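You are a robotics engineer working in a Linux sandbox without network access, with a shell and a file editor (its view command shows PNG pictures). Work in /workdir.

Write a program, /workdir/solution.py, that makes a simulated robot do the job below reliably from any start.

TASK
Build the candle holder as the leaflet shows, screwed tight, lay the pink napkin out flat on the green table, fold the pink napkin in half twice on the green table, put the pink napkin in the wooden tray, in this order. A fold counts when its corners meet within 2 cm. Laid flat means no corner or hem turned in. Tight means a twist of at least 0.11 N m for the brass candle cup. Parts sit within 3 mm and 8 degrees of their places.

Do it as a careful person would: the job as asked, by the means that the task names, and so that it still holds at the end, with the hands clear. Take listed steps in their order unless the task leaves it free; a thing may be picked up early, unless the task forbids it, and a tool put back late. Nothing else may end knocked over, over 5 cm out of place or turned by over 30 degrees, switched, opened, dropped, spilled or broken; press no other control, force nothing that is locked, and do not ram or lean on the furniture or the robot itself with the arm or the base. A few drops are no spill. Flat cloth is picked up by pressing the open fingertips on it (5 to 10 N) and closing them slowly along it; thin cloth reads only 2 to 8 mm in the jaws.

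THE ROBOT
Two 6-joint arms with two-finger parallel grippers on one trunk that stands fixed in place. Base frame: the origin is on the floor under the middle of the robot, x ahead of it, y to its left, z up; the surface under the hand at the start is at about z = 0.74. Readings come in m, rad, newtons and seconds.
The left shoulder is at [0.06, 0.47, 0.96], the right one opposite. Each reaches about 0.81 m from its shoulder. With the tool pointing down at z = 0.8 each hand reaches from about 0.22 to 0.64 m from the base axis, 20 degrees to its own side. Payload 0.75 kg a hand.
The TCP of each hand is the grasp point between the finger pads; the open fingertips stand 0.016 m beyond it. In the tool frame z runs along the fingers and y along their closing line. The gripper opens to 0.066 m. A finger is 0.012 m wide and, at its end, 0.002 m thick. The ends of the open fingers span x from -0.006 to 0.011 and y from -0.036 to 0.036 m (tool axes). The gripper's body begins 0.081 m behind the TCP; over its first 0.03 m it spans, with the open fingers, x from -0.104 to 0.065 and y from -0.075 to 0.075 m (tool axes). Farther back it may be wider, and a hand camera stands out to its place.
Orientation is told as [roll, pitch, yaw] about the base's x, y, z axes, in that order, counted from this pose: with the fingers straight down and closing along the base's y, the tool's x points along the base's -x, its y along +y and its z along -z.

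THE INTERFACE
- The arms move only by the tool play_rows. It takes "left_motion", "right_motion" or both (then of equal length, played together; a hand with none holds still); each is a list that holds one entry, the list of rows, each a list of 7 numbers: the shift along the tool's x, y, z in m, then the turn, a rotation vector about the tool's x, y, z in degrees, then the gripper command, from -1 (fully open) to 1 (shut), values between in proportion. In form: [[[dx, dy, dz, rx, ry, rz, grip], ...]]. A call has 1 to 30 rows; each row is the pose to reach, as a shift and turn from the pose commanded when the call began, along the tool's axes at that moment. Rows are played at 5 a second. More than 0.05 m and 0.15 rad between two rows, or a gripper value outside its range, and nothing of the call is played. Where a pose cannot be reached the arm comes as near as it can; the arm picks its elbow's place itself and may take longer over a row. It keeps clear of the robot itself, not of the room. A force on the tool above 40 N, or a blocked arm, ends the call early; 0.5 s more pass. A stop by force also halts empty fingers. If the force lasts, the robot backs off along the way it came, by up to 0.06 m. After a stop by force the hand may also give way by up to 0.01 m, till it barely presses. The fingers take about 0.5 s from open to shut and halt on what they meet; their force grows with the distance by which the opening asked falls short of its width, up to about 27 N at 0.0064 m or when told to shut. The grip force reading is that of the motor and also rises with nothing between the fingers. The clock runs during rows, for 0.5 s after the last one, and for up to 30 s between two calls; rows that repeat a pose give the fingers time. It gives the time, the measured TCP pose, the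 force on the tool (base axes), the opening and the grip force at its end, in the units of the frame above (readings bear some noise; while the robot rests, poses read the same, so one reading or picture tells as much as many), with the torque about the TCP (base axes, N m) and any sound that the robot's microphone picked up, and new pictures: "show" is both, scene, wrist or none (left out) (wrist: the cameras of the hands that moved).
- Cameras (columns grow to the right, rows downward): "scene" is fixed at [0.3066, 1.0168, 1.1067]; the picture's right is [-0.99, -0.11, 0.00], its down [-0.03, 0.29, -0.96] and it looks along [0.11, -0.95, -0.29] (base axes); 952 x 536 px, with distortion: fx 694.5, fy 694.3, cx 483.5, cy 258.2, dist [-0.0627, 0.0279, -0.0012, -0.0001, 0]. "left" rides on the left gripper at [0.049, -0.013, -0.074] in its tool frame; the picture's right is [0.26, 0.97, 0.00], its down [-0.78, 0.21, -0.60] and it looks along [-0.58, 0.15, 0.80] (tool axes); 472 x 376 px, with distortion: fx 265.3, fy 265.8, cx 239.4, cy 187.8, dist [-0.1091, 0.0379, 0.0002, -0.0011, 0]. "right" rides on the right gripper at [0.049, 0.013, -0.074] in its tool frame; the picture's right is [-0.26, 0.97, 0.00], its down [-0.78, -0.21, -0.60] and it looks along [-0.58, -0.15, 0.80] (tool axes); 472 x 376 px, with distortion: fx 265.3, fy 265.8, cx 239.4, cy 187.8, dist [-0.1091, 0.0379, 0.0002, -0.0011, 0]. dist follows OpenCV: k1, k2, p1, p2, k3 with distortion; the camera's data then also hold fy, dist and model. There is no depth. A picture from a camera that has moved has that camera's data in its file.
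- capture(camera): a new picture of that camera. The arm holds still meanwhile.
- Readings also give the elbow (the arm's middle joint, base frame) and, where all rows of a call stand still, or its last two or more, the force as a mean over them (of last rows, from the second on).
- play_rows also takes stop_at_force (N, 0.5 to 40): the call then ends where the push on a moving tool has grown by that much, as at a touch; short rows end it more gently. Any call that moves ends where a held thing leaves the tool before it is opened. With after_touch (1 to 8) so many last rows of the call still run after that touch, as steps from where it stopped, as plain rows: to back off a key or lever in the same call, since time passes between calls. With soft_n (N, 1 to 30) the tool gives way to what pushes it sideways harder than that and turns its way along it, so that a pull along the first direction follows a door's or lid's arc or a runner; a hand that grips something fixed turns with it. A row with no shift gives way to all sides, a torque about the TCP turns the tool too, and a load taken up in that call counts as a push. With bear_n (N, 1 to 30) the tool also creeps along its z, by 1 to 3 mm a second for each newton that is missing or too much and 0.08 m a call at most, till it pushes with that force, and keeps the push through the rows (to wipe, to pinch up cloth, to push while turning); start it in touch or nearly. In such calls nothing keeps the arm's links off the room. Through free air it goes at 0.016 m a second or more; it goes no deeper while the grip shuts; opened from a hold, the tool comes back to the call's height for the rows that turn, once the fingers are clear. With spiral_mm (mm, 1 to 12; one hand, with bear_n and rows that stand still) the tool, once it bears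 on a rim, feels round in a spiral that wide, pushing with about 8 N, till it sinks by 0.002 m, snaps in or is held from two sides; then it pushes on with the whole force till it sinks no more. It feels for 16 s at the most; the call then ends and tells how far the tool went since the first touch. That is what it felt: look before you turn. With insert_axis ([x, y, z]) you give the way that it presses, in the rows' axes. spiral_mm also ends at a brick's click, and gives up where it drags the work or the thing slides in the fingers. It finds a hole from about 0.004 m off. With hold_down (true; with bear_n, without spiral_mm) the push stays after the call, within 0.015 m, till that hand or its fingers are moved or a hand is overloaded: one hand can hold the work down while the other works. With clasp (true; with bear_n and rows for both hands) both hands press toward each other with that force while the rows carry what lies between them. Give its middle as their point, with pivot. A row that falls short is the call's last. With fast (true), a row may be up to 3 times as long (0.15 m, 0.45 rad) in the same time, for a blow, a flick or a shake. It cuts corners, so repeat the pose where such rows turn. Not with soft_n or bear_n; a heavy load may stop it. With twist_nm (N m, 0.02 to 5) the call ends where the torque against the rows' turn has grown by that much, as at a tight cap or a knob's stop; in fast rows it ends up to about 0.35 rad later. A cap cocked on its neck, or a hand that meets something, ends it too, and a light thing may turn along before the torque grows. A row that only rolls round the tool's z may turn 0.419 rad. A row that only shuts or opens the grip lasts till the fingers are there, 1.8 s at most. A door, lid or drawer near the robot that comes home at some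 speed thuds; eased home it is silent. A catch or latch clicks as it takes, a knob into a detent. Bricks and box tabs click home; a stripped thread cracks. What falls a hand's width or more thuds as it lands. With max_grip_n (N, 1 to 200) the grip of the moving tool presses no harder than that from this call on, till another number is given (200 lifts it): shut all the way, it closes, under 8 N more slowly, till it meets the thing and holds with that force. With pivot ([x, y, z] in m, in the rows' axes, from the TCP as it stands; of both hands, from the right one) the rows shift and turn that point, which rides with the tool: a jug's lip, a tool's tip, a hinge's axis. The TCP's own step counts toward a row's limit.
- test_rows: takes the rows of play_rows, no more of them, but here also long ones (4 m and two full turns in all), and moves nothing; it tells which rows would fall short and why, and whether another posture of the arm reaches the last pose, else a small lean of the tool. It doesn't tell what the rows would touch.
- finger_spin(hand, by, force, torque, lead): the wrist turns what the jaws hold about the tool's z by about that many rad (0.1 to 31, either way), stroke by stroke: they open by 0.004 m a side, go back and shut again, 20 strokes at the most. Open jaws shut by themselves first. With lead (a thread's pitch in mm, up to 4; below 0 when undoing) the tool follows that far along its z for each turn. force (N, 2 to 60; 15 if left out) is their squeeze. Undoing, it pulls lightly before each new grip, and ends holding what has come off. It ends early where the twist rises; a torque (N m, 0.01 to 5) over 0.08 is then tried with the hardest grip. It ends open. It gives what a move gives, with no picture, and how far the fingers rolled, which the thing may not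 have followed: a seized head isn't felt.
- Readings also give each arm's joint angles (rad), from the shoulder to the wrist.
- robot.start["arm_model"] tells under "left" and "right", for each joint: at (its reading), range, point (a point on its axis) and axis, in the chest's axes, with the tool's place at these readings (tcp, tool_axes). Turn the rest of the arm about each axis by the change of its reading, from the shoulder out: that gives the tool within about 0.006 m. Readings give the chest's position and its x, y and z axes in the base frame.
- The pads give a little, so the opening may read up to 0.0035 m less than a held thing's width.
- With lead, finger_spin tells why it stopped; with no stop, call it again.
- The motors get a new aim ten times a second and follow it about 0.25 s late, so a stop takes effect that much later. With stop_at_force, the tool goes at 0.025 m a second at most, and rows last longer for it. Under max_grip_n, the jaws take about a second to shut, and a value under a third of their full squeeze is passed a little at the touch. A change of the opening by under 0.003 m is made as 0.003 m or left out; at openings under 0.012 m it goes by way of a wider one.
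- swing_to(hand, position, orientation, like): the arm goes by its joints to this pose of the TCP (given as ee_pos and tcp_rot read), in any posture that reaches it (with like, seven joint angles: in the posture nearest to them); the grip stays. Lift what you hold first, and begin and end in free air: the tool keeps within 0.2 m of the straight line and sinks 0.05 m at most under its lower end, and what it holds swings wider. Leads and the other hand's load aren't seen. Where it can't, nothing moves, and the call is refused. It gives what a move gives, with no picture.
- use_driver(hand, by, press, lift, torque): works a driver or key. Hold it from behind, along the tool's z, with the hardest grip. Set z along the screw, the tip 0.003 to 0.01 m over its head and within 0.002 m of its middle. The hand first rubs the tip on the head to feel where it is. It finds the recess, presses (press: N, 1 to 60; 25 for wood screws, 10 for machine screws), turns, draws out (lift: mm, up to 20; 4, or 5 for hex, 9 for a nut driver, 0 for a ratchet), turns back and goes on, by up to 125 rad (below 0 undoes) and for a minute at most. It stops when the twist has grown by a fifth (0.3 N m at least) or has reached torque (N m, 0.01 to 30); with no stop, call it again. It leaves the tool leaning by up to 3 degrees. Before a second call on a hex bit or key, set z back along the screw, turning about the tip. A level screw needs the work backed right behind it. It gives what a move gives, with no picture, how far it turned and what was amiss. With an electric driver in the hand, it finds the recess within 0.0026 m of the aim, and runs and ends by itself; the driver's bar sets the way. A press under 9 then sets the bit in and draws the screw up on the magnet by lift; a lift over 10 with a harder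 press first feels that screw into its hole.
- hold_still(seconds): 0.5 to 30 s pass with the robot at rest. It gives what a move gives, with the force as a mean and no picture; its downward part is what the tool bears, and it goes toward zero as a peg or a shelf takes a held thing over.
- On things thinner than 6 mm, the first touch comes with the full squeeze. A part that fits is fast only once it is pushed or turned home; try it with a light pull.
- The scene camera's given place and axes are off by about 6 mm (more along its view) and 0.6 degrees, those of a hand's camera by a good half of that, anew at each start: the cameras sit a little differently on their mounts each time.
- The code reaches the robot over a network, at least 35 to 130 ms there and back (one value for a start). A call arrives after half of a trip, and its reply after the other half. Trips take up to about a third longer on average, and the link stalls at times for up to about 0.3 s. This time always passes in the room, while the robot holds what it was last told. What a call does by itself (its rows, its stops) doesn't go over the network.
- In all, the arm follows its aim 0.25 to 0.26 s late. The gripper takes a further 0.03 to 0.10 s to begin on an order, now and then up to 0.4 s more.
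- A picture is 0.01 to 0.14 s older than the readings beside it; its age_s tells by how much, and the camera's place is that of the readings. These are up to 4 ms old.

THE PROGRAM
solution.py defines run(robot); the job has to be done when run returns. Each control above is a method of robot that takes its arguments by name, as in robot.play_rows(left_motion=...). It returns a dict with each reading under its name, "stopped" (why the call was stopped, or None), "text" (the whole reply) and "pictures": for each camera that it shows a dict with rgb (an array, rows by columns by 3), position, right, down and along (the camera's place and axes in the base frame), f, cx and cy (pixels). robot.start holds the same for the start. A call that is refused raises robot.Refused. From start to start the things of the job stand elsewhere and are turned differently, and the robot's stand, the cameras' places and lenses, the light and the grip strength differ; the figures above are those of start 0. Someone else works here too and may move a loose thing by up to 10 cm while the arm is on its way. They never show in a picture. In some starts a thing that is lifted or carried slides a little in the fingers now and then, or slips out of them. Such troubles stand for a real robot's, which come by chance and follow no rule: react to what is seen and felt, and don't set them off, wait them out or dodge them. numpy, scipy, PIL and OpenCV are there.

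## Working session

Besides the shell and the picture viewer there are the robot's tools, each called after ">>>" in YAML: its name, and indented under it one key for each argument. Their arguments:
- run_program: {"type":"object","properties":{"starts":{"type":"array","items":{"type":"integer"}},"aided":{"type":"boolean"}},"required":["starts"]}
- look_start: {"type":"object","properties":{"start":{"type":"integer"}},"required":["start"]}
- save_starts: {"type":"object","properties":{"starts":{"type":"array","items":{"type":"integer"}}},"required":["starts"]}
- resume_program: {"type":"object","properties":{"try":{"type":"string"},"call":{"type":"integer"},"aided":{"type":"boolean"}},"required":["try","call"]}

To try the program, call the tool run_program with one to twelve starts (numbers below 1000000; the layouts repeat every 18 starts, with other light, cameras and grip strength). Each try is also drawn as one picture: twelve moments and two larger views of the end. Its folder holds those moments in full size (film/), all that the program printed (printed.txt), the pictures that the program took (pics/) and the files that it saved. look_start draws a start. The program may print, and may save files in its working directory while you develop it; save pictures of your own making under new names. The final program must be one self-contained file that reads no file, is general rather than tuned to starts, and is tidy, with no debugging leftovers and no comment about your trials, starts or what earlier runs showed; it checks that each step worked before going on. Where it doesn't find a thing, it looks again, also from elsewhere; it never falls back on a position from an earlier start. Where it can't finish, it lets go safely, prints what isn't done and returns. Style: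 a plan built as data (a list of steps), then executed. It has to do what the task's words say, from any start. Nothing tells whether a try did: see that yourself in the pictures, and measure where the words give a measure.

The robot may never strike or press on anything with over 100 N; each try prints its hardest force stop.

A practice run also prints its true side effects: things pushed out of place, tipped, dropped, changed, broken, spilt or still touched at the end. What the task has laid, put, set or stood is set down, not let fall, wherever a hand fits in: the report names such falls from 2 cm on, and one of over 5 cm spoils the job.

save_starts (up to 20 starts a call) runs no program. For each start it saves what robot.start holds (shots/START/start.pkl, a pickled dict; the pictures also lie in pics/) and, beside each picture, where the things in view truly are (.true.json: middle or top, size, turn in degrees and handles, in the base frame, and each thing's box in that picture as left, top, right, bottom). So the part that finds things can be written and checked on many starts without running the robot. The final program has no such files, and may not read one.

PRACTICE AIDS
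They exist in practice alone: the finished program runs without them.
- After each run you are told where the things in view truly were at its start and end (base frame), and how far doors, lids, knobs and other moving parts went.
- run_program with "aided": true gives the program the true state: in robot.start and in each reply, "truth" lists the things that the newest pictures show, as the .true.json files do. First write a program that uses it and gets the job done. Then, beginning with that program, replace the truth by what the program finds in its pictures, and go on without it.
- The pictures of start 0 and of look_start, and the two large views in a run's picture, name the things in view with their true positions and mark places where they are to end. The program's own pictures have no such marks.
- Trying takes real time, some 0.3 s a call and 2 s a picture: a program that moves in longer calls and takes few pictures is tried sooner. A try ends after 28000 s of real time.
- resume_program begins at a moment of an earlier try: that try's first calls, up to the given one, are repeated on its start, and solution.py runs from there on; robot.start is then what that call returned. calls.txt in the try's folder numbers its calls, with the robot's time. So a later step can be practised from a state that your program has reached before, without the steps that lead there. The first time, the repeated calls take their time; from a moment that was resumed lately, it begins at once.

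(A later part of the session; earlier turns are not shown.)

>>> run_program:
  starts: [33,28,19,22,29,35,34,23,24,30,39,43]
  aided: true

```text
start 33: the program ran to its end; ended at 1107 s after 737 calls; force stops 0; side effects: none; picture: runs/056_start33/film.png
truly, at the start (base frame, m): birch foot middle [0.543, 0.26, 0.769], turned -11.0 degrees; teal leaf collar middle [0.507, 0.468, 0.746], turned -109.0 degrees; red berry ring middle [0.635, 0.433, 0.746], turned 33.0 degrees; brass drip dish middle [0.431, 0.215, 0.745], turned -141.0 degrees; short red candle middle [0.425, 0.307, 0.777], turned 31.0 degrees; brass candle cup middle [0.656, 0.228, 0.755], turned 114.0 degrees; pink napkin middle [0.522, 0.051, 0.76], its own corners [[0.564, 0.078, 0.74], [0.61, 0.03, 0.758], [0.578, 0.013, 0.758], [0.402, 0.091, 0.741]], 27% lying open; green table top [0.605, 0.05, 0.74], turned -90.0 degrees; wooden tray top [0.515, -0.295, 0.745], turned -88.0 degrees; wooden tray middle [0.515, -0.295, 0.754], turned -88.0 degrees
truly, at the end (base frame, m): birch foot middle [0.351, 0.486, 0.769], turned 12.0 degrees; teal leaf collar middle [0.351, 0.485, 0.77], turned -105.0 degrees; red berry ring middle [0.351, 0.485, 0.782], turned 46.0 degrees; brass drip dish middle [0.351, 0.486, 0.793], turned -99.0 degrees; short red candle middle [0.351, 0.486, 0.839], turned 48.0 degrees; brass candle cup middle [0.351, 0.486, 0.805], turned 171.0 degrees; pink napkin middle [0.439, 0.029, 0.742], its own corners [[0.586, 0.196, 0.754], [0.269, 0.171, 0.742], [0.289, -0.146, 0.743], [0.598, -0.108, 0.747]], 97% lying open; green table top [0.605, 0.05, 0.74], turned -90.0 degrees; wooden tray top [0.514, -0.306, 0.745], turned -91.0 degrees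; twine roll middle [0.435, -0.55, 0.759], turned -90.0 degrees; wooden tray middle [0.514, -0.306, 0.754], turned -91.0 degrees; brown mailer left inner wall middle [0.41, -0.656, 0.741], turned to -0.0 degrees (shut 90.0, open 0.0); brown mailer left wall top middle [0.41, -0.685, 0.741], turned to -0.0 degrees (shut 90.0, open 0.0); brown mailer left front ear middle [0.333, -0.723, 0.741], turned to -0.0 degrees (shut 90.0, open 0.0); brown mailer left outer wall middle [0.41, -0.715, 0.741], turned to -0.0 degrees (shut 90.0, open 0.0); brown mailer left back ear middle [0.487, -0.723, 0.741], turned to 0.0 degrees (shut 90.0, open 0.0)
truly, parts that move: brown mailer left inner wall turns from 90 (shut) to 0 (open) degrees: -0 at the start, -0 to -0 on the way, -0 at the end; brown mailer left wall top turns from 90 (shut) to 0 (open) degrees: -0 at the start, -0 to -0 on the way, -0 at the end; brown mailer left outer wall turns from 90 (shut) to 0 (open) degrees: -0 at the start, -0 to -0 on the way, -0 at the end; brown mailer left front ear turns from 90 (shut) to 0 (open) degrees: -0 at the start, -0 to -0 on the way, -0 at the end; brown mailer left back ear turns from 90 (shut) to 0 (open) degrees: 0 at the start, 0 to 0 on the way, 0 at the end; light switch rocker turns from -7 (shut) to 7 (open) degrees: 7 at the start, 7 to 7 on the way, 7 at the end
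screw the candle cup tight: the candle cup is not in the fingers
fold the napkin in half again: the corners of the napkin do not meet
fold the napkin in half again: the corners of the napkin do not meet
lay the napkin out flat: the fingers have not got the napkin
left: ['late'] rt 2786

start 28: the program ran to its end; ended at 1172 s after 711 calls; force stops 0; side effects: none; picture: runs/056_start28/film.png
truly, at the start (base frame, m): birch foot middle [0.574, 0.315, 0.769], turned -164.0 degrees; teal leaf collar middle [0.431, 0.376, 0.746], turned 162.0 degrees; red berry ring middle [0.436, 0.103, 0.746], turned -8.0 degrees; brass drip dish middle [0.527, 0.15, 0.745], turned 38.0 degrees; short red candle middle [0.574, 0.402, 0.777], turned 102.0 degrees; brass candle cup middle [0.698, 0.291, 0.755], turned -62.0 degrees; pink napkin middle [0.468, -0.088, 0.756], its own corners [[0.503, -0.055, 0.741], [0.55, -0.125, 0.741], [0.458, -0.247, 0.741], [0.368, -0.022, 0.741]], 35% lying open; green table top [0.655, -0.05, 0.74], turned -90.0 degrees; wooden tray top [0.567, -0.385, 0.745], turned -102.0 degrees; wooden tray middle [0.567, -0.385, 0.754], turned -102.0 degrees
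truly, at the end (base frame, m): birch foot middle [0.44, 0.389, 0.769], turned 26.0 degrees; teal leaf collar middle [0.44, 0.39, 0.77], turned -8.0 degrees; red berry ring middle [0.441, 0.39, 0.782], turned -130.0 degrees; brass drip dish middle [0.44, 0.39, 0.793], turned -114.0 degrees; short red candle middle [0.44, 0.39, 0.839], turned 98.0 degrees; brass candle cup middle [0.44, 0.389, 0.805], turned 37.0 degrees; pink napkin middle [0.463, 0.067, 0.742], its own corners [[0.511, 0.239, 0.741], [0.567, -0.077, 0.75], [0.566, -0.077, 0.749], [0.506, 0.235, 0.741]], 51% lying open; green table top [0.655, -0.05, 0.74], turned -90.0 degrees; wooden tray top [0.567, -0.385, 0.745], turned -102.0 degrees; wooden tray middle [0.567, -0.385, 0.754], turned -102.0 degrees; twine roll middle [0.485, -0.65, 0.759], turned -90.0 degrees
truly, parts that move: brown mailer left inner wall turns from 90 (shut) to 0 (open) degrees: -0 at the start, -0 to -0 on the way, -0 at the end; light switch rocker turns from -7 (shut) to 7 (open) degrees: 7 at the start, 7 to 7 on the way, 7 at the end
screw the candle cup tight: the candle cup has moved
fold the napkin in half again: the fingers have not got both layers
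fold the napkin in half again: the napkin does not lie folded in half
lay the napkin out flat: the fingers have not got the napkin
lay the napkin out flat: the fingers have not got the napkin
lay the napkin out flat: the fingers have not got the napkin
left: ['late'] rt 2860

start 19: the program ran to its end; ended at 1353 s after 1344 calls; force stops 0; side effects: ch cup on the floor; picture: runs/056_start19/film.png
truly, at the start (base frame, m): birch foot middle [0.542, 0.144, 0.769], turned 163.0 degrees; teal leaf collar middle [0.351, 0.388, 0.746], turned -91.0 degrees; red berry ring middle [0.491, 0.278, 0.746], turned 121.0 degrees; brass drip dish middle [0.634, 0.397, 0.745], turned -95.0 degrees; short red candle middle [0.413, 0.246, 0.777], turned -22.0 degrees; brass candle cup middle [0.474, 0.417, 0.755], turned -81.0 degrees; pink napkin middle [0.471, -0.018, 0.754], its own corners [[0.505, 0.012, 0.741], [0.566, -0.045, 0.741], [0.505, -0.158, 0.741], [0.351, 0.044, 0.741]], 36% lying open; green table top [0.605, 0.0, 0.74], turned -90.0 degrees; wooden tray top [0.477, -0.329, 0.745], turned -88.0 degrees
truly, at the end (base frame, m): birch foot middle [0.537, 0.358, 0.769], turned -175.0 degrees; teal leaf collar middle [0.538, 0.358, 0.77], turned -85.0 degrees; red berry ring middle [0.538, 0.358, 0.782], turned -117.0 degrees; brass drip dish middle [0.538, 0.358, 0.793], turned -116.0 degrees; short red candle middle [0.413, 0.246, 0.777], turned -22.0 degrees; pink napkin middle [0.471, -0.018, 0.754], its own corners [[0.505, 0.012, 0.741], [0.566, -0.045, 0.741], [0.505, -0.158, 0.741], [0.351, 0.044, 0.741]], 36% lying open; green table top [0.605, 0.0, 0.74], turned -90.0 degrees; wooden tray top [0.477, -0.329, 0.745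], turned -88.0 degrees; wooden tray middle [0.477, -0.329, 0.754], turned -88.0 degrees; twine roll middle [0.435, -0.6, 0.759], turned -90.0 degrees; brown mailer left inner wall middle [0.41, -0.706, 0.741], turned to -0.0 degrees (shut 90.0, open 0.0); brown mailer left wall top middle [0.41, -0.735, 0.741], turned to -0.0 degrees (shut 90.0, open 0.0); brown mailer left front ear middle [0.334, -0.773, 0.741], turned to -0.0 degrees (shut 90.0, open 0.0); brown mailer left outer wall middle [0.41, -0.765, 0.741], turned to -0.0 degrees (shut 90.0, open 0.0)
truly, parts that move: brown mailer left inner wall turns from 90 (shut) to 0 (open) degrees: -0 at the start, -0 to -0 on the way, -0 at the end; brown mailer left outer wall turns from 90 (shut) to 0 (open) degrees: -0 at the start, -0 to -0 on the way, -0 at the end; brown mailer left front ear turns from 90 (shut) to 0 (open) degrees: -0 at the start, -0 to -0 on the way, -0 at the end; light switch rocker turns from -7 (shut) to 7 (open) degrees: 7 at the start, 7 to 7 on the way, 7 at the end; brown mailer left wall top turns from 90 (shut) to 0 (open) degrees: -0 at the start, -0 to -0 on the way, -0 at the end
put the drip dish on the stud: the drip dish does not go on
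screw the candle cup tight: the candle cup is not in the fingers
screw the candle cup tight: the candle cup is not where it was seen
screw the candle cup tight: the candle cup is not where it was seen
screw the candle cup tight: the candle cup is not where it was seen
screw the candle cup tight: the candle cup is not where it was seen
screw the candle cup tight: the candle cup is not where it was seen
screw the candle cup tight: the candle cup is not where it was seen
screw the candle cup tight: the candle cup is not where it was seen
left: ['screw the candle cup tight'] rt 2045

start 22: the program ran to its end; ended at 1067 s after 646 calls; force stops 0; side effects: none; picture: runs/056_start22/film.png
truly, at the start (base frame, m): birch foot middle [0.448, 0.241, 0.769], turned 80.0 degrees; teal leaf collar middle [0.333, 0.473, 0.746], turned 74.0 degrees; red berry ring middle [0.464, 0.46, 0.746], turned 24.0 degrees; brass drip dish middle [0.306, 0.242, 0.745], turned 159.0 degrees; short red candle middle [0.473, 0.379, 0.777], turned -174.0 degrees; brass candle cup middle [0.539, 0.205, 0.755], turned -31.0 degrees; pink napkin middle [0.377, 0.057, 0.755], its own corners [[0.406, 0.096, 0.741], [0.459, 0.039, 0.744], [0.405, -0.079, 0.741], [0.29, 0.142, 0.741]], 33% lying open; green table top [0.555, 0.05, 0.74], turned -90.0 degrees; wooden tray top [0.515, -0.271, 0.745], turned -104.0 degrees; wooden tray middle [0.515, -0.271, 0.754], turned -104.0 degrees
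truly, at the end (base frame, m): birch foot middle [0.566, 0.473, 0.769], turned 101.0 degrees; teal leaf collar middle [0.566, 0.473, 0.77], turned 65.0 degrees; red berry ring middle [0.565, 0.474, 0.782], turned 12.0 degrees; brass drip dish middle [0.566, 0.474, 0.793], turned -162.0 degrees; short red candle middle [0.566, 0.474, 0.839], turned -141.0 degrees; brass candle cup middle [0.566, 0.473, 0.805], turned -27.0 degrees; pink napkin middle [0.502, 0.063, 0.745], its own corners [[0.574, -0.087, 0.741], [0.557, 0.206, 0.741], [0.564, 0.163, 0.741], [0.538, -0.102, 0.741]], 44% lying open; green table top [0.555, 0.05, 0.74], turned -90.0 degrees; wooden tray top [0.514, -0.271, 0.745], turned -104.0 degrees; twine roll middle [0.385, -0.55, 0.759], turned -90.0 degrees; brown mailer left inner wall middle [0.36, -0.656, 0.741], turned to -0.0 degrees (shut 90.0, open 0.0); wooden tray middle [0.514, -0.271, 0.754], turned -104.0 degrees; brown mailer left wall top middle [0.36, -0.685, 0.741], turned to -0.0 degrees (shut 90.0, open 0.0); brown mailer left outer wall middle [0.36, -0.715, 0.741], turned to -0.0 degrees (shut 90.0, open 0.0); brown mailer left front ear middle [0.284, -0.723, 0.741], turned to -0.0 degrees (shut 90.0, open 0.0); brown mailer left back ear middle [0.437, -0.723, 0.741], turned to 0.0 degrees (shut 90.0, open 0.0)
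truly, parts that move: brown mailer left inner wall turns from 90 (shut) to 0 (open) degrees: -0 at the start, -0 to -0 on the way, -0 at the end; brown mailer left wall top turns from 90 (shut) to 0 (open) degrees: -0 at the start, -0 to -0 on the way, -0 at the end; brown mailer left outer wall turns from 90 (shut) to 0 (open) degrees: -0 at the start, -0 to -0 on the way, -0 at the end; brown mailer left back ear turns from 90 (shut) to 0 (open) degrees: 0 at the start, 0 to 0 on the way, 0 at the end; brown mailer left lid wing turns from 90 (shut) to 0 (open) degrees: 0 at the start, 0 to 0 on the way, 0 at the end; brown mailer left front ear turns from 90 (shut) to 0 (open) degrees: -0 at the start, -0 to -0 on the way, -0 at the end; light switch rocker turns from -7 (shut) to 7 (open) degrees: 7 at the start, 7 to 7 on the way, 7 at the end
left: [] rt 1553
fold the napkin in half again: the fingers have not got both layers
fold the napkin in half again: the fingers have not got both layers
fold the napkin in half again: the napkin lies out of reach for folding
left: ['late'] rt 2841

start 29: the program ran to its end; ended at 928 s after 596 calls; force stops 0; side effects: none; picture: runs/056_start29/film.png
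truly, at the start (base frame, m): birch foot middle [0.439, 0.361, 0.769], turned 174.0 degrees; teal leaf collar middle [0.303, 0.368, 0.746], turned 88.0 degrees; red berry ring middle [0.379, 0.206, 0.746], turned 72.0 degrees; brass drip dish middle [0.559, 0.246, 0.745], turned 171.0 degrees; short red candle middle [0.303, 0.463, 0.777], turned 33.0 degrees; brass candle cup middle [0.573, 0.148, 0.755], turned 120.0 degrees; pink napkin middle [0.395, 0.024, 0.756], its own corners [[0.436, 0.031, 0.741], [0.473, -0.026, 0.748], [0.392, -0.087, 0.741], [0.309, 0.135, 0.741]], 31% lying open; green table top [0.555, 0.0, 0.74], turned -90.0 degrees; wooden tray top [0.422, -0.355, 0.745], turned -86.0 degrees; wooden tray middle [0.422, -0.355, 0.754], turned -86.0 degrees
truly, at the end (base frame, m): birch foot middle [0.418, 0.433, 0.769], turned -173.0 degrees; teal leaf collar middle [0.418, 0.434, 0.77], turned 101.0 degrees; red berry ring middle [0.418, 0.434, 0.782], turned 112.0 degrees; brass drip dish middle [0.418, 0.434, 0.793], turned -175.0 degrees; short red candle middle [0.419, 0.433, 0.839], turned -22.0 degrees; brass candle cup middle [0.418, 0.433, 0.805], turned 133.0 degrees; pink napkin middle [0.424, -0.386, 0.749], its own corners [[0.368, -0.29, 0.747], [0.364, -0.297, 0.747], [0.361, -0.303, 0.746], [0.367, -0.295, 0.749]], 25% lying open; green table top [0.555, 0.0, 0.74], turned -90.0 degrees; wooden tray top [0.413, -0.389, 0.745], turned -89.0 degrees; wooden tray middle [0.413, -0.389, 0.754], turned -89.0 degrees; twine roll middle [0.385, -0.6, 0.759], turned -90.0 degrees; brown mailer left inner wall middle [0.36, -0.706, 0.741], turned to -0.0 degrees (shut 90.0, open 0.0); brown mailer left wall top middle [0.36, -0.735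, 0.741], turned to -0.0 degrees (shut 90.0, open 0.0); brown mailer left outer wall middle [0.36, -0.765, 0.741], turned to -0.0 degrees (shut 90.0, open 0.0); brown mailer left front ear middle [0.283, -0.773, 0.741], turned to -0.0 degrees (shut 90.0, open 0.0)
truly, parts that move: brown mailer left inner wall turns from 90 (shut) to 0 (open) degrees: -0 at the start, -0 to -0 on the way, -0 at the end; brown mailer left outer wall turns from 90 (shut) to 0 (open) degrees: -0 at the start, -0 to -0 on the way, -0 at the end; brown mailer left front ear turns from 90 (shut) to 0 (open) degrees: -0 at the start, -0 to -0 on the way, -0 at the end; light switch rocker turns from -7 (shut) to 7 (open) degrees: 7 at the start, 7 to 7 on the way, 7 at the end; brown mailer left wall top turns from 90 (shut) to 0 (open) degrees: -0 at the start, -0 to -0 on the way, -0 at the end; brown mailer left back ear turns from 90 (shut) to 0 (open) degrees: 0 at the start, 0 to 0 on the way, 0 at the end; brown mailer left lid wing turns from 90 (shut) to 0 (open) degrees: 0 at the start, 0 to 0 on the way, 0 at the end; brown mailer back wall turns from 90 (shut) to 0 (open) degrees: -0 at the start, -0 to -0 on the way, -0 at the end
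set the foot where there is room: the birch foot has moved
left: [] rt 1596
left: [] rt 2400

start 35: the program ran to its end; ended at 1082 s after 716 calls; force stops 0; side effects: none; picture: runs/056_start35/film.png
truly, at the start (base frame, m): birch foot middle [0.334, 0.289, 0.769], turned -1.0 degrees; teal leaf collar middle [0.487, 0.332, 0.746], turned 11.0 degrees; red berry ring middle [0.294, 0.409, 0.746], turned 64.0 degrees; brass drip dish middle [0.235, 0.15, 0.745], turned 19.0 degrees; short red candle middle [0.409, 0.168, 0.777], turned 88.0 degrees; brass candle cup middle [0.475, 0.11, 0.755], turned 158.0 degrees; pink napkin middle [0.349, 0.013, 0.755], its own corners [[0.394, 0.051, 0.74], [0.443, -0.022, 0.741], [0.331, -0.072, 0.741], [0.282, 0.114, 0.741]], 34% lying open; green table top [0.505, 0.0, 0.74], turned -90.0 degrees; wooden tray top [0.395, -0.352, 0.745], turned -88.0 degrees; candle holder leaflet middle [0.719, 0.246, 0.873], turned -90.0 degrees; wooden tray middle [0.395, -0.352, 0.754], turned -88.0 degrees; light switch rocker middle [0.836, 0.47, 1.143], turned to 7.0 degrees (shut -7.0, open 7.0)
truly, at the end (base frame, m): birch foot middle [0.389, 0.419, 0.769], turned 29.0 degrees; teal leaf collar middle [0.389, 0.418, 0.77], turned 11.0 degrees; red berry ring middle [0.389, 0.419, 0.782], turned 45.0 degrees; brass drip dish middle [0.389, 0.418, 0.793], turned -28.0 degrees; short red candle middle [0.39, 0.42, 0.839], turned 110.0 degrees; brass candle cup middle [0.389, 0.419, 0.805], turned 170.0 degrees; pink napkin middle [0.394, -0.364, 0.752], its own corners [[0.303, -0.301, 0.747], [0.303, -0.323, 0.754], [0.31, -0.302, 0.756], [0.307, -0.293, 0.747]], 24% lying open; green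 table top [0.505, 0.0, 0.74], turned -90.0 degrees; wooden tray top [0.395, -0.352, 0.745], turned -88.0 degrees; wooden tray middle [0.395, -0.352, 0.754], turned -88.0 degrees; twine roll middle [0.335, -0.6, 0.759], turned -90.0 degrees; brown mailer left inner wall middle [0.31, -0.706, 0.741], turned to -0.0 degrees (shut 90.0, open 0.0); brown mailer left wall top middle [0.31, -0.735, 0.741], turned to -0.0 degrees (shut 90.0, open 0.0); brown mailer left outer wall middle [0.31, -0.765, 0.741], turned to -0.0 degrees (shut 90.0, open 0.0)
truly, parts that move: light switch rocker turns from -7 (shut) to 7 (open) degrees: 7 at the start, 7 to 7 on the way, 7 at the end; brown mailer left inner wall turns from 90 (shut) to 0 (open) degrees: -0 at the start, -0 to -0 on the way, -0 at the end; brown mailer left wall top turns from 90 (shut) to 0 (open) degrees: -0 at the start, -0 to -0 on the way, -0 at the end; brown mailer left outer wall turns from 90 (shut) to 0 (open) degrees: -0 at the start, -0 to -0 on the way, -0 at the end; brown mailer left back ear turns from 90 (shut) to 0 (open) degrees: 0 at the start, 0 to 0 on the way, 0 at the end; brown mailer left front ear turns from 90 (shut) to 0 (open) degrees: -0 at the start, -0 to -0 on the way, -0 at the end; brown mailer left lid wing turns from 90 (shut) to 0 (open) degrees: 0 at the start, 0 to 0 on the way, 0 at the end
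left: [] rt 1595
lay the napkin out flat: the fingers have not got the napkin
left: ['late'] rt 2845

start 34: the program ran to its end; ended at 1158 s after 725 calls; force stops 0; side effects: none; picture: runs/056_start34/film.png
truly, at the start (base frame, m): birch foot middle [0.485, 0.17, 0.769], turned 164.0 degrees; teal leaf collar middle [0.333, 0.221, 0.746], turned -95.0 degrees; red berry ring middle [0.606, 0.28, 0.746], turned -107.0 degrees; brass drip dish middle [0.656, 0.125, 0.745], turned 173.0 degrees; short red candle middle [0.442, 0.367, 0.777], turned 166.0 degrees; brass candle cup middle [0.421, 0.283, 0.755], turned 83.0 degrees; pink napkin middle [0.468, -0.038, 0.753], its own corners [[0.507, -0.007, 0.741], [0.555, -0.074, 0.741], [0.447, -0.2, 0.741], [0.356, 0.052, 0.741]], 39% lying open; green table top [0.605, -0.05, 0.74], turned -90.0 degrees; wooden tray top [0.411, -0.364, 0.745], turned -94.0 degrees; wooden tray middle [0.411, -0.364, 0.754], turned -94.0 degrees
truly, at the end (base frame, m): birch foot middle [0.325, 0.383, 0.769], turned 173.0 degrees; teal leaf collar middle [0.326, 0.383, 0.77], turned -70.0 degrees; red berry ring middle [0.325, 0.383, 0.782], turned -107.0 degrees; brass drip dish middle [0.325, 0.383, 0.793], turned -137.0 degrees; short red candle middle [0.326, 0.382, 0.839], turned 153.0 degrees; brass candle cup middle [0.325, 0.383, 0.805], turned 71.0 degrees; pink napkin middle [0.452, -0.019, 0.741], its own corners [[0.603, -0.191, 0.741], [0.613, 0.126, 0.752], [0.3, 0.149, 0.741], [0.278, -0.168, 0.741]], 100% lying open; green table top [0.605, -0.05, 0.74], turned -90.0 degrees; wooden tray top [0.411, -0.364, 0.745], turned -94.0 degrees; wooden tray middle [0.411, -0.364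, 0.754], turned -94.0 degrees; twine roll middle [0.435, -0.65, 0.759], turned -90.0 degrees; brown mailer left inner wall middle [0.41, -0.756, 0.741], turned to -0.0 degrees (shut 90.0, open 0.0)
truly, parts that move: brown mailer left inner wall turns from 90 (shut) to 0 (open) degrees: -0 at the start, -0 to -0 on the way, -0 at the end; light switch rocker turns from -7 (shut) to 7 (open) degrees: 7 at the start, 7 to 7 on the way, 7 at the end; brown mailer left wall top turns from 90 (shut) to 0 (open) degrees: -0 at the start, -0 to -0 on the way, -0 at the end; brown mailer left outer wall turns from 90 (shut) to 0 (open) degrees: -0 at the start, -0 to -0 on the way, -0 at the end; brown mailer left back ear turns from 90 (shut) to 0 (open) degrees: 0 at the start, 0 to 0 on the way, 0 at the end; brown mailer left front ear turns from 90 (shut) to 0 (open) degrees: -0 at the start, -0 to -0 on the way, -0 at the end
set the foot where there is room: the birch foot has slipped out
fold the napkin in half again: the fingers have not got both layers
left: [] rt 1616
lay the napkin out flat: the fingers have not got the napkin
left: ['late'] rt 2753

start 23: the program ran to its end; ended at 255 s after 208 calls; force stops 6, the hardest at 53 N; side effects: none; picture: runs/056_start23/film.png
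truly, at the start (base frame, m): birch foot middle [0.624, 0.282, 0.769], turned 152.0 degrees; teal leaf collar middle [0.5, 0.438, 0.746], turned -76.0 degrees; red berry ring middle [0.619, 0.469, 0.746], turned -21.0 degrees; brass drip dish middle [0.523, 0.169, 0.745], turned -74.0 degrees; short red candle middle [0.349, 0.163, 0.777], turned 31.0 degrees; brass candle cup middle [0.319, 0.274, 0.755], turned -46.0 degrees; pink napkin middle [0.407, 0.047, 0.757], its own corners [[0.439, 0.079, 0.741], [0.494, 0.032, 0.754], [0.424, -0.095, 0.741], [0.311, 0.089, 0.74]], 31% lying open; green table top [0.605, 0.05, 0.74], turned -90.0 degrees; wooden tray top [0.567, -0.311, 0.745], turned -89.0 degrees; wooden tray middle [0.567, -0.311, 0.754], turned -89.0 degrees
truly, at the end (base frame, m): birch foot middle [0.346, 0.482, 0.769], turned 172.0 degrees; teal leaf collar middle [0.424, 0.451, 0.755], turned -52.0 degrees; red berry ring middle [0.619, 0.469, 0.746], turned -21.0 degrees; brass drip dish middle [0.523, 0.169, 0.745], turned -74.0 degrees; short red candle middle [0.349, 0.163, 0.777], turned 31.0 degrees; brass candle cup middle [0.319, 0.274, 0.755], turned -46.0 degrees; pink napkin middle [0.407, 0.047, 0.757], its own corners [[0.439, 0.079, 0.741], [0.494, 0.032, 0.754], [0.424, -0.095, 0.741], [0.311, 0.089, 0.74]], 31% lying open; green table top [0.605, 0.05, 0.74], turned -90.0 degrees; wooden tray top [0.567, -0.311, 0.745], turned -89.0 degrees; twine roll middle [0.435, -0.55, 0.759], turned -90.0 degrees; brown mailer left inner wall middle [0.41, -0.656, 0.741], turned to -0.0 degrees (shut 90.0, open 0.0); brown mailer left wall top middle [0.41, -0.685, 0.741], turned to -0.0 degrees (shut 90.0, open 0.0); wooden tray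 middle [0.567, -0.311, 0.754], turned -89.0 degrees; brown mailer left front ear middle [0.334, -0.723, 0.741], turned to -0.0 degrees (shut 90.0, open 0.0); brown mailer left outer wall middle [0.41, -0.715, 0.741], turned to -0.0 degrees (shut 90.0, open 0.0); brown mailer left back ear middle [0.487, -0.723, 0.741], turned to 0.0 degrees (shut 90.0, open 0.0)
truly, parts that move: brown mailer left inner wall turns from 90 (shut) to 0 (open) degrees: -0 at the start, -0 to -0 on the way, -0 at the end; brown mailer left wall top turns from 90 (shut) to 0 (open) degrees: -0 at the start, -0 to -0 on the way, -0 at the end; brown mailer left outer wall turns from 90 (shut) to 0 (open) degrees: -0 at the start, -0 to -0 on the way, -0 at the end; brown mailer left front ear turns from 90 (shut) to 0 (open) degrees: -0 at the start, -0 to -0 on the way, -0 at the end; brown mailer left back ear turns from 90 (shut) to 0 (open) degrees: 0 at the start, 0 to 0 on the way, 0 at the end
put the leaf collar on the stud: the leaf collar has slipped out
put the leaf collar on the stud: a finger came down on something beside the leaf collar
put the leaf collar on the stud: a finger came down on something beside the leaf collar
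put the leaf collar on the stud: a finger came down on something beside the leaf collar
put the leaf collar on the stud: a finger came down on something beside the leaf collar
put the leaf collar on the stud: a finger came down on something beside the leaf collar
put the leaf collar on the stud: a finger came down on something beside the leaf collar
put the leaf collar on the stud: a finger came down on something beside the leaf collar
left: ['put the leaf collar on the stud'] rt 468

start 24: the program ran to its end; ended at 1128 s after 740 calls; force stops 0; side effects: none; picture: runs/056_start24/film.png
truly, at the start (base frame, m): birch foot middle [0.39, 0.253, 0.769], turned -79.0 degrees; teal leaf collar middle [0.25, 0.284, 0.746], turned -81.0 degrees; red berry ring middle [0.466, 0.056, 0.746], turned 14.0 degrees; brass drip dish middle [0.333, 0.105, 0.745], turned -177.0 degrees; short red candle middle [0.484, 0.171, 0.777], turned -26.0 degrees; brass candle cup middle [0.436, 0.392, 0.755], turned 123.0 degrees; pink napkin middle [0.427, -0.026, 0.758], its own corners [[0.476, 0.001, 0.74], [0.49, -0.053, 0.752], [0.463, -0.104, 0.752], [0.35, 0.053, 0.741]], 27% lying open; green table top [0.505, -0.05, 0.74], turned -90.0 degrees; wooden tray top [0.431, -0.39, 0.745], turned -91.0 degrees; candle holder leaflet middle [0.677, 0.095, 0.873], turned -74.0 degrees; wooden tray middle [0.431, -0.39, 0.754], turned -91.0 degrees
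truly, at the end (base frame, m): birch foot middle [0.344, 0.384, 0.769], turned -68.0 degrees; teal leaf collar middle [0.344, 0.384, 0.77], turned -104.0 degrees; red berry ring middle [0.343, 0.384, 0.782], turned 55.0 degrees; brass drip dish middle [0.344, 0.384, 0.793], turned -152.0 degrees; short red candle middle [0.343, 0.384, 0.839], turned 28.0 degrees; brass candle cup middle [0.344, 0.384, 0.805], turned 73.0 degrees; pink napkin middle [0.402, -0.055, 0.742], its own corners [[0.214, 0.072, 0.753], [0.3, -0.225, 0.756], [0.581, -0.16, 0.741], [0.522, 0.126, 0.747]], 92% lying open; green table top [0.505, -0.05, 0.74], turned -90.0 degrees; wooden tray top [0.431, -0.39, 0.745], turned -91.0 degrees; wooden tray middle [0.431, -0.39, 0.754], turned -91.0 degrees; twine roll middle [0.335, -0.65, 0.759], turned -90.0 degrees; brown mailer left inner wall middle [0.31, -0.756, 0.741], turned to -0.0 degrees (shut 90.0, open 0.0)
truly, parts that move: brown mailer left inner wall turns from 90 (shut) to 0 (open) degrees: -0 at the start, -0 to -0 on the way, -0 at the end; light switch rocker turns from -7 (shut) to 7 (open) degrees: 7 at the start, 7 to 7 on the way, 7 at the end
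lay the napkin out flat: the fingers have not got the napkin
fold the napkin in half again: the fingers have not got both layers
fold the napkin in half again: the fingers have not got both layers
fold the napkin in half again: the napkin lies out of reach for folding
left: ['late'] rt 2753

start 30: the program ran to its end; ended at 890 s after 562 calls; force stops 0; side effects: none; picture: runs/056_start30/film.png
truly, at the start (base frame, m): birch foot middle [0.391, 0.404, 0.769], turned 174.0 degrees; teal leaf collar middle [0.595, 0.418, 0.746], turned -109.0 degrees; red berry ring middle [0.554, 0.164, 0.746], turned -48.0 degrees; brass drip dish middle [0.466, 0.51, 0.745], turned -7.0 degrees; short red candle middle [0.305, 0.396, 0.777], turned -42.0 degrees; brass candle cup middle [0.479, 0.44, 0.755], turned -90.0 degrees; pink napkin middle [0.43, 0.069, 0.757], its own corners [[0.481, 0.059, 0.741], [0.511, 0.013, 0.747], [0.474, 0.011, 0.771], [0.349, 0.174, 0.744]], 30% lying open; green table top [0.555, 0.1, 0.74], turned -90.0 degrees; wooden tray top [0.468, -0.23, 0.745], turned -76.0 degrees; wooden tray middle [0.468, -0.23, 0.754], turned -76.0 degrees; candle holder leaflet middle [0.775, 0.313, 0.873], turned -91.0 degrees
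truly, at the end (base frame, m): birch foot middle [0.326, 0.523, 0.769], turned -165.0 degrees; teal leaf collar middle [0.326, 0.524, 0.77], turned -103.0 degrees; red berry ring middle [0.326, 0.522, 0.782], turned -9.0 degrees; brass drip dish middle [0.326, 0.523, 0.793], turned -86.0 degrees; short red candle middle [0.326, 0.522, 0.839], turned -23.0 degrees; brass candle cup middle [0.326, 0.523, 0.805], turned -100.0 degrees; pink napkin middle [0.464, -0.247, 0.751], its own corners [[0.359, -0.207, 0.746], [0.361, -0.203, 0.746], [0.366, -0.21, 0.748], [0.366, -0.217, 0.748]], 24% lying open; green table top [0.555, 0.1, 0.74], turned -90.0 degrees; wooden tray top [0.468, -0.23, 0.745], turned -76.0 degrees; twine roll middle [0.385, -0.5, 0.759], turned -90.0 degrees; brown mailer left inner wall middle [0.36, -0.606, 0.741], turned to -0.0 degrees (shut 90.0, open 0.0); brown mailer left wall top middle [0.36, -0.635, 0.741], turned to -0.0 degrees (shut 90.0, open 0.0); wooden tray middle [0.468, -0.23, 0.754], turned -76.0 degrees; brown mailer left outer wall middle [0.36, -0.665, 0.741], turned to -0.0 degrees (shut 90.0, open 0.0); brown mailer left front ear middle [0.284, -0.673, 0.741], turned to -0.0 degrees (shut 90.0, open 0.0); brown mailer left back ear middle [0.437, -0.673, 0.741], turned to 0.0 degrees (shut 90.0, open 0.0)
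truly, parts that move: brown mailer left inner wall turns from 90 (shut) to 0 (open) degrees: -0 at the start, -0 to -0 on the way, -0 at the end; brown mailer left wall top turns from 90 (shut) to 0 (open) degrees: -0 at the start, -0 to -0 on the way, -0 at the end; brown mailer left outer wall turns from 90 (shut) to 0 (open) degrees: -0 at the start, -0 to -0 on the way, -0 at the end; brown mailer left back ear turns from 90 (shut) to 0 (open) degrees: 0 at the start, 0 to 0 on the way, 0 at the end; brown mailer left lid wing turns from 90 (shut) to 0 (open) degrees: 0 at the start, 0 to 0 on the way, 0 at the end; brown mailer front wall turns from 90 (shut) to 0 (open) degrees: 0 at the start, 0 to 0 on the way, 0 at the end; brown mailer left front ear turns from 90 (shut) to 0 (open) degrees: -0 at the start, -0 to -0 on the way, -0 at the end; light switch rocker turns from -7 (shut) to 7 (open) degrees: 7 at the start, 7 to 7 on the way, 7 at the end
left: [] rt 2270

start 39: the program ran to its end; ended at 1213 s after 749 calls; force stops 0; side effects: none; picture: runs/056_start39/film.png
truly, at the start (base frame, m): birch foot middle [0.587, 0.339, 0.769], turned -2.0 degrees; teal leaf collar middle [0.454, 0.228, 0.746], turned -114.0 degrees; red berry ring middle [0.567, 0.087, 0.746], turned 49.0 degrees; brass drip dish middle [0.445, 0.102, 0.745], turned -145.0 degrees; short red candle middle [0.449, 0.388, 0.777], turned -85.0 degrees; brass candle cup middle [0.457, 0.333, 0.755], turned 110.0 degrees; pink napkin middle [0.46, -0.018, 0.759], its own corners [[0.499, -0.012, 0.741], [0.526, -0.081, 0.753], [0.409, -0.156, 0.741], [0.419, 0.048, 0.741]], 28% lying open; green table top [0.605, -0.05, 0.74], turned -90.0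 degrees; wooden tray top [0.429, -0.395, 0.745], turned -101.0 degrees
truly, at the end (base frame, m): birch foot middle [0.336, 0.359, 0.769], turned -32.0 degrees; teal leaf collar middle [0.335, 0.359, 0.77], turned -129.0 degrees; red berry ring middle [0.337, 0.359, 0.782], turned 27.0 degrees; brass drip dish middle [0.337, 0.359, 0.793], turned -157.0 degrees; short red candle middle [0.336, 0.359, 0.839], turned -98.0 degrees; brass candle cup middle [0.336, 0.359, 0.805], turned 10.0 degrees; pink napkin middle [0.457, 0.039, 0.743], its own corners [[0.568, 0.027, 0.753], [0.56, 0.034, 0.741], [0.561, 0.029, 0.741], [0.541, 0.026, 0.743]], 26% lying open; green table top [0.605, -0.05, 0.74], turned -90.0 degrees; wooden tray top [0.429, -0.395, 0.745], turned -101.0 degrees; wooden tray middle [0.429, -0.395, 0.754], turned -101.0 degrees; twine roll middle [0.435, -0.65, 0.759], turned -90.0 degrees; brown mailer left inner wall middle [0.41, -0.756, 0.741], turned to -0.0 degrees (shut 90.0, open 0.0)
truly, parts that move: brown mailer left inner wall turns from 90 (shut) to 0 (open) degrees: -0 at the start, -0 to -0 on the way, -0 at the end
stand the candle in its cup: the candle does not go on
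lay the napkin out flat: the fingers have not got the napkin
lay the napkin out flat: the fingers have not got the napkin
lay the napkin out flat: the fingers have not got the napkin
lay the napkin out flat: the fingers have not got the napkin
left: ['late'] rt 2886

start 43: the program ran to its end; ended at 1114 s after 704 calls; force stops 0; side effects: none; picture: runs/056_start43/film.png
truly, at the start (base frame, m): birch foot middle [0.457, 0.227, 0.769], turned 21.0 degrees; teal leaf collar middle [0.386, 0.474, 0.746], turned -121.0 degrees; red berry ring middle [0.578, 0.172, 0.746], turned 115.0 degrees; brass drip dish middle [0.331, 0.192, 0.745], turned -72.0 degrees; short red candle middle [0.632, 0.487, 0.777], turned 43.0 degrees; brass candle cup middle [0.425, 0.367, 0.755], turned -97.0 degrees; pink napkin middle [0.501, 0.007, 0.756], its own corners [[0.537, 0.042, 0.741], [0.578, 0.01, 0.766], [0.527, -0.135, 0.741], [0.387, 0.06, 0.741]], 32% lying open; wooden tray top [0.449, -0.289, 0.745], turned -95.0 degrees; wooden tray middle [0.449, -0.289, 0.754], turned -95.0 degrees; candle holder leaflet middle [0.768, 0.224, 0.873], turned -79.0 degrees
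truly, at the end (base frame, m): birch foot middle [0.537, 0.472, 0.769], turned 48.0 degrees; teal leaf collar middle [0.537, 0.472, 0.77], turned -124.0 degrees; red berry ring middle [0.536, 0.472, 0.782], turned 84.0 degrees; brass drip dish middle [0.536, 0.472, 0.793], turned -28.0 degrees; short red candle middle [0.536, 0.472, 0.839], turned -85.0 degrees; brass candle cup middle [0.537, 0.472, 0.805], turned -95.0 degrees; pink napkin middle [0.436, 0.022, 0.741], its own corners [[0.275, 0.187, 0.741], [0.551, 0.143, 0.741], [0.597, -0.139, 0.741], [0.273, -0.138, 0.744]], 100% lying open; green table top [0.605, 0.05, 0.74], turned -90.0 degrees; wooden tray top [0.449, -0.289, 0.745], turned -95.0 degrees; twine roll middle [0.435, -0.55, 0.759], turned -90.0 degrees; wooden tray middle [0.449, -0.289, 0.754], turned -95.0 degrees; brown mailer left inner wall middle [0.41, -0.656, 0.741], turned to -0.0 degrees (shut 90.0, open 0.0); brown mailer left wall top middle [0.41, -0.685, 0.741], turned to -0.0 degrees (shut 90.0, open 0.0); brown mailer left front ear middle [0.333, -0.723, 0.741], turned to -0.0 degrees (shut 90.0, open 0.0); brown mailer left outer wall middle [0.41, -0.715, 0.741], turned to -0.0 degrees (shut 90.0, open 0.0); brown mailer left back ear middle [0.487, -0.723, 0.741], turned to 0.0 degrees (shut 90.0, open 0.0)
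truly, parts that move: brown mailer left inner wall turns from 90 (shut) to 0 (open) degrees: -0 at the start, -0 to -0 on the way, -0 at the end; brown mailer left wall top turns from 90 (shut) to 0 (open) degrees: -0 at the start, -0 to -0 on the way, -0 at the end; brown mailer left outer wall turns from 90 (shut) to 0 (open) degrees: -0 at the start, -0 to -0 on the way, -0 at the end; brown mailer left back ear turns from 90 (shut) to 0 (open) degrees: 0 at the start, 0 to 0 on the way, 0 at the end; brown mailer left front ear turns from 90 (shut) to 0 (open) degrees: -0 at the start, -0 to -0 on the way, -0 at the end; light switch rocker turns from -7 (shut) to 7 (open) degrees: 7 at the start, 7 to 7 on the way, 7 at the end
fold the napkin in half again: the fingers have not got both layers
fold the napkin in half again: the fingers have not got both layers
fold the napkin in half again: the napkin does not lie folded in half
fold the napkin in half again: the fingers have not got both layers
fold the napkin in half again: the fingers have not got both layers
fold the napkin in half again: the napkin does not lie folded in half
lay the napkin out flat: the fingers have not got the napkin
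lay the napkin out flat: the fingers have not got the napkin
left: ['late'] rt 2854
```

```bash
cd /workdir; ls runs | tail -15; wc -l src/*.py; python3 dev/a1.py 056 2>&1 | head -80
```

```text
055_start31
055_start32
055_start34
056_start19
056_start22
056_start23
056_start24
056_start28
056_start29
056_start30
056_start33
056_start34
056_start35
056_start39
056_start43
   149 src/10_geometry.py
   399 src/20_robot.py
    81 src/25_planning.py
   245 src/30_calibration.py
    91 src/40_seeing.py
   257 src/50_parts_seeing.py
   474 src/55_holder.py
   219 src/60_napkin_seeing.py
   604 src/65_napkin.py
    83 src/80_plan.py
  2602 total
19 
Traceback (most recent call last):
  File "/workdir/dev/a1.py", line 10, in <module>
    c=np.array(ast.literal_eval(m.group(0)),float); D=np.linalg.norm(c[:,None]-c[None],axis=2)
               ~~~~~~~~~~~~~~~~^^^^^^^^^^^^
SyntaxError: invalid syntax
```

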